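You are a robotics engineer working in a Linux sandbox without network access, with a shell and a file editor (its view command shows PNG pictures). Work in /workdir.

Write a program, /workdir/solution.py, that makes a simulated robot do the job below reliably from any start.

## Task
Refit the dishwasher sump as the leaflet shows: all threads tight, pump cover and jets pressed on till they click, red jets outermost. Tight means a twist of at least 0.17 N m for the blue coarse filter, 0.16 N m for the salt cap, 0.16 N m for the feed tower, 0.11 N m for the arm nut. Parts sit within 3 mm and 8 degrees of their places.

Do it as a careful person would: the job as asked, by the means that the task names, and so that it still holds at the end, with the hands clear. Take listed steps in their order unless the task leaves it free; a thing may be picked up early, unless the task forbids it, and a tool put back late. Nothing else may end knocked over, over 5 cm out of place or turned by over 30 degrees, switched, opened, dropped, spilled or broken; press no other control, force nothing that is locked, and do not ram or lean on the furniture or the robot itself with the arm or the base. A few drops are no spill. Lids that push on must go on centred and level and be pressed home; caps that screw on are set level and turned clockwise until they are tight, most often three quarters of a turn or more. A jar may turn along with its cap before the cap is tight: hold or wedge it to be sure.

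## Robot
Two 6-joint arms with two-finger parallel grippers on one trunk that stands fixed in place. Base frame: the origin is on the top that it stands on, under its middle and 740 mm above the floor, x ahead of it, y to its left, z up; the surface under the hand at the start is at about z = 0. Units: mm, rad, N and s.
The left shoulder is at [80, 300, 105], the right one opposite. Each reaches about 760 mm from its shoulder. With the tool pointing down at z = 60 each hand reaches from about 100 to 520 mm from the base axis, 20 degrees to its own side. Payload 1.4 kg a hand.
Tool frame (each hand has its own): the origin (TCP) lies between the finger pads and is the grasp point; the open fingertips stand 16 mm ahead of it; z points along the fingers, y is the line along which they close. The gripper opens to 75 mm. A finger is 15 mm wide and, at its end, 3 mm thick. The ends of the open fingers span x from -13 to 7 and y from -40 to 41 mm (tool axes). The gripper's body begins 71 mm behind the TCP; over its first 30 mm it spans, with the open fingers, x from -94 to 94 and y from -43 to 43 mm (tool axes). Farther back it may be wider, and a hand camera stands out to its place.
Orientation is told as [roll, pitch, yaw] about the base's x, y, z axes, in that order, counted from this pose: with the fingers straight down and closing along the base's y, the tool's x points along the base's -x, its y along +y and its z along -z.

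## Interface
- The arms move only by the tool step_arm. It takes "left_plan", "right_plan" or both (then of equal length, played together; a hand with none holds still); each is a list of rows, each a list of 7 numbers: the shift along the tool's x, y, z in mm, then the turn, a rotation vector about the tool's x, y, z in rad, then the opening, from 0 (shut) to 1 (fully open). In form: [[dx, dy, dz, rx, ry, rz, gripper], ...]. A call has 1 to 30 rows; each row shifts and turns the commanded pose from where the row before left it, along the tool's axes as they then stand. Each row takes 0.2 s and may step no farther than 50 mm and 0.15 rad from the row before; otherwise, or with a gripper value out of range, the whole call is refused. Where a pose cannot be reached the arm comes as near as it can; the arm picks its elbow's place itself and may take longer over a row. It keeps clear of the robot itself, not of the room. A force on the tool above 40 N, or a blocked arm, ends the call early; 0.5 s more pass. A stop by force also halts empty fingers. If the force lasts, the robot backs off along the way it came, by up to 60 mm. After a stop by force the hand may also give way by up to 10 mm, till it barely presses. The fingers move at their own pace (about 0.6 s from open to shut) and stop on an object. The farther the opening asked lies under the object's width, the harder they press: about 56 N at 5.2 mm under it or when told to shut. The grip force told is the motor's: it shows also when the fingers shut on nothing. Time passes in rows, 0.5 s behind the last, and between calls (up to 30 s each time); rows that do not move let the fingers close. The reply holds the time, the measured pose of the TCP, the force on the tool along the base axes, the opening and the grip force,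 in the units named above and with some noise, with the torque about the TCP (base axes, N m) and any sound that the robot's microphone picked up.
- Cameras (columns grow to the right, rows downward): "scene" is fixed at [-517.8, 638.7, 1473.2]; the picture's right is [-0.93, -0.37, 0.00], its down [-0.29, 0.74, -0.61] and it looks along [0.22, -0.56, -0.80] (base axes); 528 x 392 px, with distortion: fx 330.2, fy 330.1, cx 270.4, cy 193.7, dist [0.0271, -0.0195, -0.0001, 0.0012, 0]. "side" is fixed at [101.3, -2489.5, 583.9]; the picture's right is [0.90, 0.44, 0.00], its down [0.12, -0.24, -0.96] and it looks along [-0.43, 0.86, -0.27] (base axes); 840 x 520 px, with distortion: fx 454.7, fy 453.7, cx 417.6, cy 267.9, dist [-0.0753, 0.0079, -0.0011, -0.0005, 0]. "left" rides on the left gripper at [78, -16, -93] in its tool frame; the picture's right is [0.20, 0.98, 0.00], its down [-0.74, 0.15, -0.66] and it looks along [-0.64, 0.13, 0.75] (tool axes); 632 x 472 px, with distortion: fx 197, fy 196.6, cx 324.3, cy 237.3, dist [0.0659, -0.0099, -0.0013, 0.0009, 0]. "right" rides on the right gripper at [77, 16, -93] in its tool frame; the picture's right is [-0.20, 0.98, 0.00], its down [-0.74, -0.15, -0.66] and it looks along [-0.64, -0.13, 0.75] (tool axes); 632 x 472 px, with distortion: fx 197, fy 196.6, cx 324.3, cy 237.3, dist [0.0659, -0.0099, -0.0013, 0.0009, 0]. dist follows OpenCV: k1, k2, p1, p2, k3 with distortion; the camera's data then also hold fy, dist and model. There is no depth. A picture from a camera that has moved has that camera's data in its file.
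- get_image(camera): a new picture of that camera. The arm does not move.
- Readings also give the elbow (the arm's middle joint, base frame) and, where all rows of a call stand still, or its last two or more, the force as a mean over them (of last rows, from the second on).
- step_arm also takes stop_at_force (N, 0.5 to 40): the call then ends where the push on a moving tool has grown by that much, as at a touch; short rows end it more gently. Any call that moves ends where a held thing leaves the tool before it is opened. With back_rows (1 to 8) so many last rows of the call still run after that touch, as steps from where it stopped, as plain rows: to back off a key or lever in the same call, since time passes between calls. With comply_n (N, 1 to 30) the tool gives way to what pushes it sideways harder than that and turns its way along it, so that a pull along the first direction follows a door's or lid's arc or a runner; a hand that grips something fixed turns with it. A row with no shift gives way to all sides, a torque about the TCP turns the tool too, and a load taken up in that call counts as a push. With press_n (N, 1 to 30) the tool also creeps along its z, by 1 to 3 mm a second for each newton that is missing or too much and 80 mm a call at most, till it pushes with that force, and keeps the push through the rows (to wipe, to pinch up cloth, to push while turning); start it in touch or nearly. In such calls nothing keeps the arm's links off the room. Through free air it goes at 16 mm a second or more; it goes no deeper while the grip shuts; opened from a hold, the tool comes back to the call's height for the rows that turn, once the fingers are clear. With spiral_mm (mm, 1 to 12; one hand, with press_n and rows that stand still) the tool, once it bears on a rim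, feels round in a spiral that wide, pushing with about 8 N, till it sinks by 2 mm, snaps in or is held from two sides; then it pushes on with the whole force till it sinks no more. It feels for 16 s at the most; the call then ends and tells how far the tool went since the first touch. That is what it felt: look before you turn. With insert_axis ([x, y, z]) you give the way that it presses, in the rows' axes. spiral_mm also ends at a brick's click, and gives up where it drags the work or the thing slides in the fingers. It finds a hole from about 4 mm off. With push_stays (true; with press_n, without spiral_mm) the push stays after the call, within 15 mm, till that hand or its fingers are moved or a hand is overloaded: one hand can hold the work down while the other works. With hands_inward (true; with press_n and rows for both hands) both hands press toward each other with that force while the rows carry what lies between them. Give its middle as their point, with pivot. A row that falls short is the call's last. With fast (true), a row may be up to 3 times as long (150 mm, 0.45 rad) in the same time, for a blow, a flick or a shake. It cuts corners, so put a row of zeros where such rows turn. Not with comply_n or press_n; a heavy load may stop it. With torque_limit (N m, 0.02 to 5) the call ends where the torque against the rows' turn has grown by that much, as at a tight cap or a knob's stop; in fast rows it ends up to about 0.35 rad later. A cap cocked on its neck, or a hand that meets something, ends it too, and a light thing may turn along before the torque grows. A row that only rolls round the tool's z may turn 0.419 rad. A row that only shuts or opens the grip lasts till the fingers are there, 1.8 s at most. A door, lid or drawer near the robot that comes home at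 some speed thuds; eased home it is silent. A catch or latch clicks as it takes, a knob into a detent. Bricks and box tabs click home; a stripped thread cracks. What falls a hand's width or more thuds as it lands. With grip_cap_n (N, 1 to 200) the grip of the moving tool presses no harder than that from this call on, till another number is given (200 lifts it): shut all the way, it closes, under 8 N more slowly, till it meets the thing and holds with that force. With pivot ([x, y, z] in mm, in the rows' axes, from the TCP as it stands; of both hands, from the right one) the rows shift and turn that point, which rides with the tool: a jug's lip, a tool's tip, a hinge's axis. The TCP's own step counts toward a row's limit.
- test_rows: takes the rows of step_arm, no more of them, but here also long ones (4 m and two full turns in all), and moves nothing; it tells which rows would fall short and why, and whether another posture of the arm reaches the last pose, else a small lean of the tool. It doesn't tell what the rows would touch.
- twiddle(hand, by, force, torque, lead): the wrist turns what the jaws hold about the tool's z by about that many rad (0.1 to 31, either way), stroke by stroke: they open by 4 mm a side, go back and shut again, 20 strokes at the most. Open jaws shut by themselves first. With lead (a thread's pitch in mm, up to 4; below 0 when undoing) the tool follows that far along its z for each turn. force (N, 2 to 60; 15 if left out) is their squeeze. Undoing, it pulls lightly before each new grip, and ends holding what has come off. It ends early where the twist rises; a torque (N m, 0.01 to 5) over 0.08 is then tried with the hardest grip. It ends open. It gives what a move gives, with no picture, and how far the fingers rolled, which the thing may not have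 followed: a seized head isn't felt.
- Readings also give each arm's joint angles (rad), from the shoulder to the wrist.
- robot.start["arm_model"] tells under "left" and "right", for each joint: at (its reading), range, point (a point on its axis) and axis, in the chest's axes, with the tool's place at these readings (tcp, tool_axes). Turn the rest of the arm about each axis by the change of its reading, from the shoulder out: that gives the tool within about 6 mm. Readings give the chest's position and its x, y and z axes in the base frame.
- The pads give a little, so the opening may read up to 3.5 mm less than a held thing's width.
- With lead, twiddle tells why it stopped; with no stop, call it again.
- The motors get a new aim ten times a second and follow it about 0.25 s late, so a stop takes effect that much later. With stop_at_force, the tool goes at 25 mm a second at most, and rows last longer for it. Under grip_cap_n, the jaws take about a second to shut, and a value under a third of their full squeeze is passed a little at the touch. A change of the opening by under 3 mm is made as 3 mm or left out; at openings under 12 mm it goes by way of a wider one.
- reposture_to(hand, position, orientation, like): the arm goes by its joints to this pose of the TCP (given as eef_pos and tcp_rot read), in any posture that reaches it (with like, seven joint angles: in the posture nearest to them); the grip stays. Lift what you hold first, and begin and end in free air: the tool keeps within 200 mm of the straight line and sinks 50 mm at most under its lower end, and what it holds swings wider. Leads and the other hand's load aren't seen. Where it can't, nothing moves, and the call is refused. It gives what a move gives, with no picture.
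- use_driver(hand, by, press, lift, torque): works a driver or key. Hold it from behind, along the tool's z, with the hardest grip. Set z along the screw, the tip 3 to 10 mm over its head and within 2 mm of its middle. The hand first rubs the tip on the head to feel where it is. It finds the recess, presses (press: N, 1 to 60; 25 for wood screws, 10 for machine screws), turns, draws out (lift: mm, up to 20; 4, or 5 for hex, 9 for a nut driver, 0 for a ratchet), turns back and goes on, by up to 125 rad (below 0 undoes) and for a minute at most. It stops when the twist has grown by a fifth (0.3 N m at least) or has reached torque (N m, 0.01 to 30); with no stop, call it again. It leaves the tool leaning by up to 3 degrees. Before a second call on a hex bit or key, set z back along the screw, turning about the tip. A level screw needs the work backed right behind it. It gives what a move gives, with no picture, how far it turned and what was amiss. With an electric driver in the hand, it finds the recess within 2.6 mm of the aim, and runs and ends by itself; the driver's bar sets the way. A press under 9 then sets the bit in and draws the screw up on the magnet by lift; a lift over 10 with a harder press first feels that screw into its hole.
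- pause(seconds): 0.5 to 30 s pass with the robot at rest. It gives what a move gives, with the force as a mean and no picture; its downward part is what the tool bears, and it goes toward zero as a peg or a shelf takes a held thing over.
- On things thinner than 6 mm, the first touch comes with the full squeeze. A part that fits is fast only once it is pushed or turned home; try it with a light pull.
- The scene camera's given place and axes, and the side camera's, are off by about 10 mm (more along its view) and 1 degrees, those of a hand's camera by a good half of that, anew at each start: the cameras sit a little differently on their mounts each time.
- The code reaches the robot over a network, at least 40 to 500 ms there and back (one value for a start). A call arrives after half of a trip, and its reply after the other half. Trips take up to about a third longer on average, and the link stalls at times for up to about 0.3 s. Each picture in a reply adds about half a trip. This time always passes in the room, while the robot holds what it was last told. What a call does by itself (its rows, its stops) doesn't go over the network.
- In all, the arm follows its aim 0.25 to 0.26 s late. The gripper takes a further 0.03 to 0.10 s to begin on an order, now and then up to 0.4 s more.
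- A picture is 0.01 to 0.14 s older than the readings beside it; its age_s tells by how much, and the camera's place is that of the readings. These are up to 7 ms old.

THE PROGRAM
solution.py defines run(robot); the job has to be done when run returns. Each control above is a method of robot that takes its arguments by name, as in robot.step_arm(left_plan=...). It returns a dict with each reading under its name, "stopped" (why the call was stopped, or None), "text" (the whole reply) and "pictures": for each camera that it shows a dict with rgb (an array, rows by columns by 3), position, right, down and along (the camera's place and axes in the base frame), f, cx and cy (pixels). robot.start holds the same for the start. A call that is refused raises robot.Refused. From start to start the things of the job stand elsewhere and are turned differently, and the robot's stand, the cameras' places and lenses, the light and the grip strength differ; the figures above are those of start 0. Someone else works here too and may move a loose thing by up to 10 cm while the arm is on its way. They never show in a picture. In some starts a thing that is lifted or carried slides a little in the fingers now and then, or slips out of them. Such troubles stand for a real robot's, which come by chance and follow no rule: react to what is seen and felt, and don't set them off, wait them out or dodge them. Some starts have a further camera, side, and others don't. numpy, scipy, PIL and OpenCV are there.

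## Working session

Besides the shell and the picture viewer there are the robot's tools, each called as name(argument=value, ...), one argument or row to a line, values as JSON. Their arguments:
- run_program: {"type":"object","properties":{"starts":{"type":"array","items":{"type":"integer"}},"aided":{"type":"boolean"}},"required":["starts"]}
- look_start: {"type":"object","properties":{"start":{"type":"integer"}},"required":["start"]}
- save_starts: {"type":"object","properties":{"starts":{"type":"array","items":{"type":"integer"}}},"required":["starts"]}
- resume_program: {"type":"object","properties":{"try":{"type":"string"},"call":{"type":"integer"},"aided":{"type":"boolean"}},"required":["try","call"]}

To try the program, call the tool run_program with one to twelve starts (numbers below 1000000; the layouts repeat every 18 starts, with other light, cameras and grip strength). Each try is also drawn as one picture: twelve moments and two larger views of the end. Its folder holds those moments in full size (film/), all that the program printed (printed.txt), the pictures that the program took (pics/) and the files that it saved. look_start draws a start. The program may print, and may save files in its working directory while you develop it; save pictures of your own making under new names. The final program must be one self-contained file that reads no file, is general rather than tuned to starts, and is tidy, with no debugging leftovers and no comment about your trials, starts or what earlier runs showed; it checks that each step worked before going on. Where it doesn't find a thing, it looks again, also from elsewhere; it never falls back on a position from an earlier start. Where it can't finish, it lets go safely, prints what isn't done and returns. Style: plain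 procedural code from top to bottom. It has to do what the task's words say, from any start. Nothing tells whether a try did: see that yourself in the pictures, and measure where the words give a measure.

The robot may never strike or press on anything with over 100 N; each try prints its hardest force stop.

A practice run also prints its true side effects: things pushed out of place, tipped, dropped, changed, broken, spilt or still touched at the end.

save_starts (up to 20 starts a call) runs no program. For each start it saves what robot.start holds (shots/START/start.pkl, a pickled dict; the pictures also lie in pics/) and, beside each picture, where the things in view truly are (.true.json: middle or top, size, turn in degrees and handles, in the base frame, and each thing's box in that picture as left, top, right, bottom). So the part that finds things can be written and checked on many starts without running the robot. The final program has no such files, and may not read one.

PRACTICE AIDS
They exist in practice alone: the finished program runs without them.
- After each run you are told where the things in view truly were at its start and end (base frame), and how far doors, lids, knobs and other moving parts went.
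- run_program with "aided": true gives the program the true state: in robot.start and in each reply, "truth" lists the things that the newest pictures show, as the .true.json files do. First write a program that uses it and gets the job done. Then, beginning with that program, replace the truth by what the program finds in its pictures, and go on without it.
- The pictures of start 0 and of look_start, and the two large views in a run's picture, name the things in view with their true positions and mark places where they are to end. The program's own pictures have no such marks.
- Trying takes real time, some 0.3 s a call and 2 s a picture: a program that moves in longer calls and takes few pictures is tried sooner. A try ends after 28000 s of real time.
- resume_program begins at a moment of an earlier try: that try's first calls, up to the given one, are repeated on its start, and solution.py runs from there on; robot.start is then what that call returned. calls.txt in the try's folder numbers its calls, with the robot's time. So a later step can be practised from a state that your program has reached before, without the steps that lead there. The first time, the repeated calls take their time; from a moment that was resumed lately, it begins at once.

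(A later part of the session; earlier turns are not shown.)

run_program(
  starts=[3020,3027,3012,3013,3014,3015],
  aided=false,
)

```text
start 3020: the program ran to its end; ended at 1443 s after 788 calls; force stops 0; side effects: none; picture: runs/032_start3020/film.png
truly, at the start (base frame, mm): pump impeller middle [177.0, 9.0, 14.0], turned -162.0 degrees; flat sieve middle [433.0, 345.0, 19.0], turned -90.0 degrees; fine filter middle [494.0, 446.0, 32.0], turned -20.0 degrees; salt strainer middle [479.0, -79.0, 24.0], turned -64.0 degrees; yellow bearing ring middle [253.0, 345.0, 26.0], turned -90.0 degrees; spray arm middle [246.0, 110.0, 24.0], turned -90.0 degrees; pump cover middle [162.0, -203.0, 17.0], turned -126.0 degrees; blue coarse filter middle [393.0, 569.0, 22.0], turned 17.0 degrees; salt cap middle [424.0, -206.0, 27.0], turned -127.0 degrees; feed tower middle [295.0, 435.0, 28.0], turned -9.0 degrees; arm nut middle [198.0, 356.0, 15.0], turned -89.0 degrees; red jet middle [412.0, -86.0, 20.0], turned 149.0 degrees; green jet middle [396.0, -297.0, 20.0], turned 12.0 degrees; green jet middle [532.0, -308.0, 9.0], turned 65.0 degrees; red tea towel middle [366.0, -481.0, 25.0], its own corners [[510.0, -497.0, 1.0], [363.0, -417.0, 3.0], [269.0, -560.0, 1.0], [381.0, -552.0, 1.0]], 21% lying open; outlet tee middle [346.0, -336.0, -231.0], turned -90.0 degrees
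truly, at the end (base frame, mm): pump impeller middle [348.0, 58.0, 49.0], turned -143.0 degrees; flat sieve middle [382.0, 192.0, 43.0], turned -122.0 degrees; fine filter middle [382.0, 192.0, 56.0], turned -47.0 degrees; salt strainer middle [436.0, 10.0, 48.0], turned -45.0 degrees; yellow bearing ring middle [422.0, 110.0, 102.0], turned -154.0 degrees; spray arm middle [422.0, 110.0, 119.0], turned -90.0 degrees; pump cover middle [348.0, 58.0, 52.0], turned -32.0 degrees; blue coarse filter middle [382.0, 192.0, 63.0], turned 43.0 degrees; salt cap middle [436.0, 10.0, 51.0], turned -36.0 degrees; feed tower middle [422.0, 110.0, 87.0], turned 174.0 degrees; arm nut middle [422.0, 110.0, 135.0], turned 172.0 degrees; red jet middle [422.0, 235.0, 131.0], turned -150.0 degrees; green jet middle [422.0, 42.0, 131.0], turned 73.0 degrees; green jet middle [422.0, 178.0, 131.0], turned 129.0 degrees; red jet middle [422.0, -15.0, 131.0], turned 41.0 degrees; red tea towel middle [366.0, -481.0, 25.0], its own corners [[510.0, -497.0, 1.0], [363.0, -417.0, 3.0], [269.0, -560.0, 1.0], [381.0, -552.0, 1.0]], 21% lying open
The sump is refitted. Twists in N m: salt cap 0.74, coarse filter 0.64, feed tower 0.59, arm nut 0.27

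start 3027: the program ran to its end; ended at 1267 s after 770 calls; force stops 0; side effects: none; picture: runs/032_start3027/film.png
truly, at the start (base frame, mm): pump impeller middle [242.0, -329.0, 25.0], turned 81.0 degrees; flat sieve middle [457.0, 352.0, 19.0], turned 98.0 degrees; fine filter middle [355.0, 427.0, 32.0], turned -156.0 degrees; salt strainer middle [362.0, -157.0, 24.0], turned -11.0 degrees; yellow bearing ring middle [253.0, 295.0, 26.0], turned -90.0 degrees; spray arm middle [186.0, 78.0, 13.0], turned -92.0 degrees; pump cover middle [188.0, -228.0, 22.0], turned 21.0 degrees; blue coarse filter middle [488.0, 473.0, 37.0], turned -164.0 degrees; salt cap middle [479.0, -262.0, 27.0], turned -28.0 degrees; feed tower middle [347.0, 349.0, 28.0], turned -45.0 degrees; arm nut middle [280.0, 345.0, 21.0], turned 127.0 degrees; red jet middle [415.0, -136.0, 20.0], turned -15.0 degrees; green jet middle [419.0, -218.0, 20.0], turned -80.0 degrees; green jet middle [306.0, -320.0, 20.0], turned -106.0 degrees; red jet middle [412.0, -368.0, 9.0], turned -54.0 degrees; dishwasher sump middle [400.0, 60.0, 32.0], turned -90.0 degrees
truly, at the end (base frame, mm): pump impeller middle [348.0, 8.0, 49.0], turned 161.0 degrees; flat sieve middle [382.0, 141.0, 43.0], turned 67.0 degrees; fine filter middle [382.0, 142.0, 56.0], turned 152.0 degrees; salt strainer middle [435.0, -41.0, 48.0], turned -2.0 degrees; yellow bearing ring middle [422.0, 59.0, 102.0], turned -142.0 degrees; spray arm middle [422.0, 59.0, 119.0], turned -90.0 degrees; pump cover middle [347.0, 8.0, 52.0], turned 59.0 degrees; blue coarse filter middle [382.0, 142.0, 63.0], turned -141.0 degrees; salt cap middle [435.0, -41.0, 51.0], turned 64.0 degrees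; feed tower middle [422.0, 59.0, 87.0], turned 154.0 degrees; arm nut middle [422.0, 59.0, 135.0], turned 96.0 degrees; red jet middle [423.0, -66.0, 131.0], turned -29.0 degrees; green jet middle [421.0, 127.0, 131.0], turned -33.0 degrees; green jet middle [422.0, -9.0, 131.0], turned -59.0 degrees; red jet middle [421.0, 184.0, 131.0], turned 77.0 degrees; red tea towel middle [366.0, -531.0, 25.0], its own corners [[510.0, -547.0, 1.0], [363.0, -467.0, 3.0], [269.0, -610.0, 1.0], [381.0, -602.0, 1.0]], 21% lying open
spray arm: it slipped out of the fingers
The sump is refitted. Twists in N m: salt cap 0.51, coarse filter 1.06, feed tower 0.62, arm nut 0.63

start 3012: the program ran to its end; ended at 1493 s after 817 calls; force stops 0; side effects: none; picture: runs/032_start3012/film.png
truly, at the start (base frame, mm): pump impeller middle [156.0, -79.0, 14.0], turned 33.0 degrees; flat sieve middle [433.0, 295.0, 19.0], turned -90.0 degrees; fine filter middle [330.0, 525.0, 23.0], turned -174.0 degrees; salt strainer middle [343.0, -155.0, 24.0], turned -90.0 degrees; yellow bearing ring middle [253.0, 295.0, 26.0], turned -90.0 degrees; spray arm middle [246.0, 60.0, 24.0], turned -90.0 degrees; pump cover middle [273.0, -188.0, 28.0], turned 51.0 degrees; blue coarse filter middle [420.0, 446.0, 37.0], turned -127.0 degrees; salt cap middle [296.0, -312.0, 27.0], turned -161.0 degrees; feed tower middle [327.0, 281.0, 28.0], turned -105.0 degrees; red jet middle [493.0, -130.0, 20.0], turned -68.0 degrees; green jet middle [409.0, -182.0, 20.0], turned -113.0 degrees; green jet middle [388.0, -411.0, 8.0], turned -9.0 degrees; red jet middle [441.0, -342.0, 20.0], turned -115.0 degrees; dishwasher sump middle [400.0, 60.0, 32.0], turned -90.0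 degrees; red tea towel middle [366.0, -531.0, 25.0], its own corners [[510.0, -547.0, 1.0], [363.0, -467.0, 3.0], [269.0, -610.0, 1.0], [381.0, -602.0, 1.0]], 21% lying open
truly, at the end (base frame, mm): flat sieve middle [382.0, 174.0, 43.0], turned -106.0 degrees; fine filter middle [382.0, 173.0, 56.0], turned 89.0 degrees; yellow bearing ring middle [423.0, 92.0, 102.0], turned -137.0 degrees; spray arm middle [424.0, 92.0, 119.0], turned -92.0 degrees; pump cover middle [351.0, 38.0, 52.0], turned 65.0 degrees; blue coarse filter middle [382.0, 173.0, 63.0], turned -112.0 degrees; salt cap middle [440.0, -8.0, 51.0], turned -64.0 degrees; feed tower middle [424.0, 92.0, 87.0], turned 99.0 degrees; arm nut middle [424.0, 92.0, 135.0], turned -89.0 degrees; red jet middle [428.0, 217.0, 131.0], turned -53.0 degrees; green jet middle [421.0, 24.0, 131.0], turned -93.0 degrees; green jet middle [426.0, 160.0, 131.0], turned -87.0 degrees; red jet middle [419.0, -33.0, 131.0], turned -59.0 degrees; red tea towel middle [366.0, -531.0, 25.0], its own corners [[510.0, -547.0, 1.0], [363.0, -467.0, 3.0], [269.0, -610.0, 1.0], [381.0, -602.0, 1.0]], 21% lying open
red jet: the hand did not get down to it
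The sump is refitted. Twists in N m: salt cap 0.83, coarse filter 0.91, feed tower 0.44, arm nut 0.43

start 3013: the program ran to its end; ended at 1793 s after 952 calls; force stops 0; side effects: none; picture: runs/032_start3013/film.png
truly, at the start (base frame, mm): pump impeller middle [162.0, 85.0, 14.0], turned -43.0 degrees; flat sieve middle [433.0, 295.0, 19.0], turned -90.0 degrees; fine filter middle [403.0, 390.0, 32.0], turned -173.0 degrees; salt strainer middle [399.0, -123.0, 24.0], turned -135.0 degrees; yellow bearing ring middle [253.0, 295.0, 26.0], turned -90.0 degrees; spray arm middle [246.0, 60.0, 24.0], turned -90.0 degrees; pump cover middle [172.0, -84.0, 17.0], turned 2.0 degrees; blue coarse filter middle [294.0, 459.0, 37.0], turned -37.0 degrees; salt cap middle [479.0, -350.0, 27.0], turned -159.0 degrees; feed tower middle [502.0, 470.0, 27.0], turned 47.0 degrees; arm nut middle [148.0, 312.0, 10.0], turned 9.0 degrees; red jet middle [456.0, -105.0, 20.0], turned 26.0 degrees; green jet middle [401.0, -170.0, 20.0], turned -90.0 degrees; green jet middle [298.0, -175.0, 20.0], turned 155.0 degrees; red jet middle [410.0, -378.0, 9.0], turned -36.0 degrees; dishwasher sump middle [400.0, 60.0, 32.0], turned -90.0 degrees
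truly, at the end (base frame, mm): pump impeller middle [347.0, 8.0, 49.0], turned -78.0 degrees; flat sieve middle [382.0, 141.0, 43.0], turned -128.0 degrees; fine filter middle [382.0, 141.0, 56.0], turned 142.0 degrees; salt strainer middle [435.0, -40.0, 48.0], turned -125.0 degrees; yellow bearing ring middle [422.0, 59.0, 102.0], turned -151.0 degrees; spray arm middle [422.0, 59.0, 119.0], turned -93.0 degrees; pump cover middle [347.0, 8.0, 52.0], turned -6.0 degrees; blue coarse filter middle [382.0, 142.0, 63.0], turned -34.0 degrees; salt cap middle [435.0, -41.0, 51.0], turned -46.0 degrees; feed tower middle [422.0, 59.0, 87.0], turned -62.0 degrees; arm nut middle [422.0, 59.0, 135.0], turned -133.0 degrees; red jet middle [416.0, -66.0, 131.0], turned 68.0 degrees; green jet middle [419.0, -9.0, 131.0], turned -68.0 degrees; green jet middle [425.0, 127.0, 131.0], turned -160.0 degrees; red jet middle [427.0, 184.0, 131.0], turned 173.0 degrees; red tea towel middle [366.0, -531.0, 25.0], its own corners [[510.0, -547.0, 1.0], [363.0, -467.0, 3.0], [269.0, -610.0, 1.0], [381.0, -602.0, 1.0]], 21% lying open
arm nut: no hand can take it where it lies
arm nut: the hand did not get down to it
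arm nut: no hand can take it where it lies
arm nut: the hand did not get down to it
red jet: it does not go onto its seat
The sump is refitted. Twists in N m: salt cap 0.66, coarse filter 0.71, feed tower 0.48, arm nut 0.60

start 3014: the program ran to its end; ended at 1381 s after 766 calls; force stops 0; side effects: none; picture: runs/032_start3014/film.png
truly, at the start (base frame, mm): pump impeller middle [154.0, 20.0, 14.0], turned 127.0 degrees; flat sieve middle [433.0, 195.0, 19.0], turned -90.0 degrees; fine filter middle [473.0, 318.0, 32.0], turned 30.0 degrees; salt strainer middle [373.0, -219.0, 24.0], turned 87.0 degrees; spray arm middle [166.0, -316.0, 13.0], turned -99.0 degrees; pump cover middle [248.0, -25.0, 28.0], turned 87.0 degrees; blue coarse filter middle [343.0, 351.0, 37.0], turned 170.0 degrees; salt cap middle [326.0, -355.0, 27.0], turned 180.0 degrees; feed tower middle [333.0, 215.0, 63.0], turned -90.0 degrees; arm nut middle [194.0, 211.0, 10.0], turned -159.0 degrees; red jet middle [428.0, -210.0, 20.0], turned 145.0 degrees; green jet middle [292.0, -242.0, 20.0], turned -139.0 degrees; red jet middle [483.0, -324.0, 20.0], turned 36.0 degrees; dishwasher sump middle [400.0, -40.0, 32.0], turned -90.0 degrees; beige work board middle [358.0, -40.0, 11.0], turned -90.0 degrees; sump leaflet middle [628.0, -85.0, 133.0], turned -90.0 degrees
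truly, at the end (base frame, mm): pump impeller middle [348.0, -91.0, 49.0], turned 99.0 degrees; flat sieve middle [383.0, 42.0, 43.0], turned -141.0 degrees; fine filter middle [383.0, 42.0, 56.0], turned -9.0 degrees; salt strainer middle [436.0, -140.0, 48.0], turned 93.0 degrees; spray arm middle [423.0, -40.0, 119.0], turned -90.0 degrees; pump cover middle [348.0, -91.0, 52.0], turned 79.0 degrees; blue coarse filter middle [383.0, 42.0, 63.0], turned -177.0 degrees; salt cap middle [436.0, -140.0, 51.0], turned -86.0 degrees; feed tower middle [423.0, -40.0, 87.0], turned -75.0 degrees; arm nut middle [423.0, -40.0, 135.0], turned 171.0 degrees; green jet middle [423.0, -108.0, 131.0], turned 149.0 degrees; green jet middle [423.0, 28.0, 131.0], turned -84.0 degrees; red tea towel middle [366.0, -631.0, 25.0], its own corners [[510.0, -647.0, 1.0], [363.0, -567.0, 3.0], [269.0, -710.0, 1.0], [381.0, -702.0, 1.0]], 21% lying open
green jet: it is no longer where it was
The sump is refitted. Twists in N m: salt cap 0.93, coarse filter 0.75, feed tower 0.43, arm nut 0.37

start 3015: the program ran to its end; ended at 1264 s after 755 calls; force stops 0; side effects: none; picture: runs/032_start3015/film.png
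truly, at the start (base frame, mm): pump impeller middle [171.0, 58.0, 14.0], turned 110.0 degrees; flat sieve middle [432.0, 308.0, 19.0], turned 95.0 degrees; fine filter middle [436.0, 492.0, 27.0], turned -69.0 degrees; salt strainer middle [348.0, -116.0, 24.0], turned -10.0 degrees; yellow bearing ring middle [253.0, 295.0, 26.0], turned -90.0 degrees; spray arm middle [246.0, 60.0, 24.0], turned -90.0 degrees; pump cover middle [251.0, -193.0, 28.0], turned 141.0 degrees; blue coarse filter middle [326.0, 473.0, 37.0], turned -173.0 degrees; salt cap middle [507.0, -357.0, 22.0], turned -42.0 degrees; feed tower middle [333.0, 315.0, 63.0], turned -90.0 degrees; arm nut middle [198.0, 400.0, 15.0], turned -47.0 degrees; red jet middle [492.0, -158.0, 20.0], turned -155.0 degrees; green jet middle [348.0, -209.0, 20.0], turned -46.0 degrees; green jet middle [411.0, -251.0, 20.0], turned -47.0 degrees; red jet middle [404.0, -298.0, 20.0], turned -149.0 degrees; dishwasher sump middle [400.0, 60.0, 32.0], turned -90.0 degrees
truly, at the end (base frame, mm): pump impeller middle [348.0, 8.0, 49.0], turned 130.0 degrees; flat sieve middle [382.0, 142.0, 43.0], turned 60.0 degrees; fine filter middle [382.0, 142.0, 56.0], turned -134.0 degrees; salt strainer middle [435.0, -40.0, 48.0], turned -15.0 degrees; spray arm middle [422.0, 59.0, 119.0], turned -88.0 degrees; pump cover middle [348.0, 8.0, 52.0], turned 178.0 degrees; blue coarse filter middle [382.0, 142.0, 63.0], turned -168.0 degrees; salt cap middle [435.0, -40.0, 51.0], turned 57.0 degrees; feed tower middle [422.0, 60.0, 87.0], turned -61.0 degrees; arm nut middle [422.0, 60.0, 135.0], turned -163.0 degrees; red jet middle [417.0, 184.0, 131.0], turned -158.0 degrees; green jet middle [425.0, -9.0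, 131.0], turned -12.0 degrees; green jet middle [419.0, 127.0, 131.0], turned -16.0 degrees; red jet middle [427.0, -66.0, 131.0], turned -120.0 degrees; red tea towel middle [366.0, -531.0, 25.0], its own corners [[510.0, -547.0, 1.0], [363.0, -467.0, 3.0], [269.0, -610.0, 1.0], [381.0, -602.0, 1.0]], 21% lying open
green jet: it is no longer where it was
The sump is refitted. Twists in N m: salt cap 0.51, coarse filter 0.89, feed tower 0.59, arm nut 0.73
```

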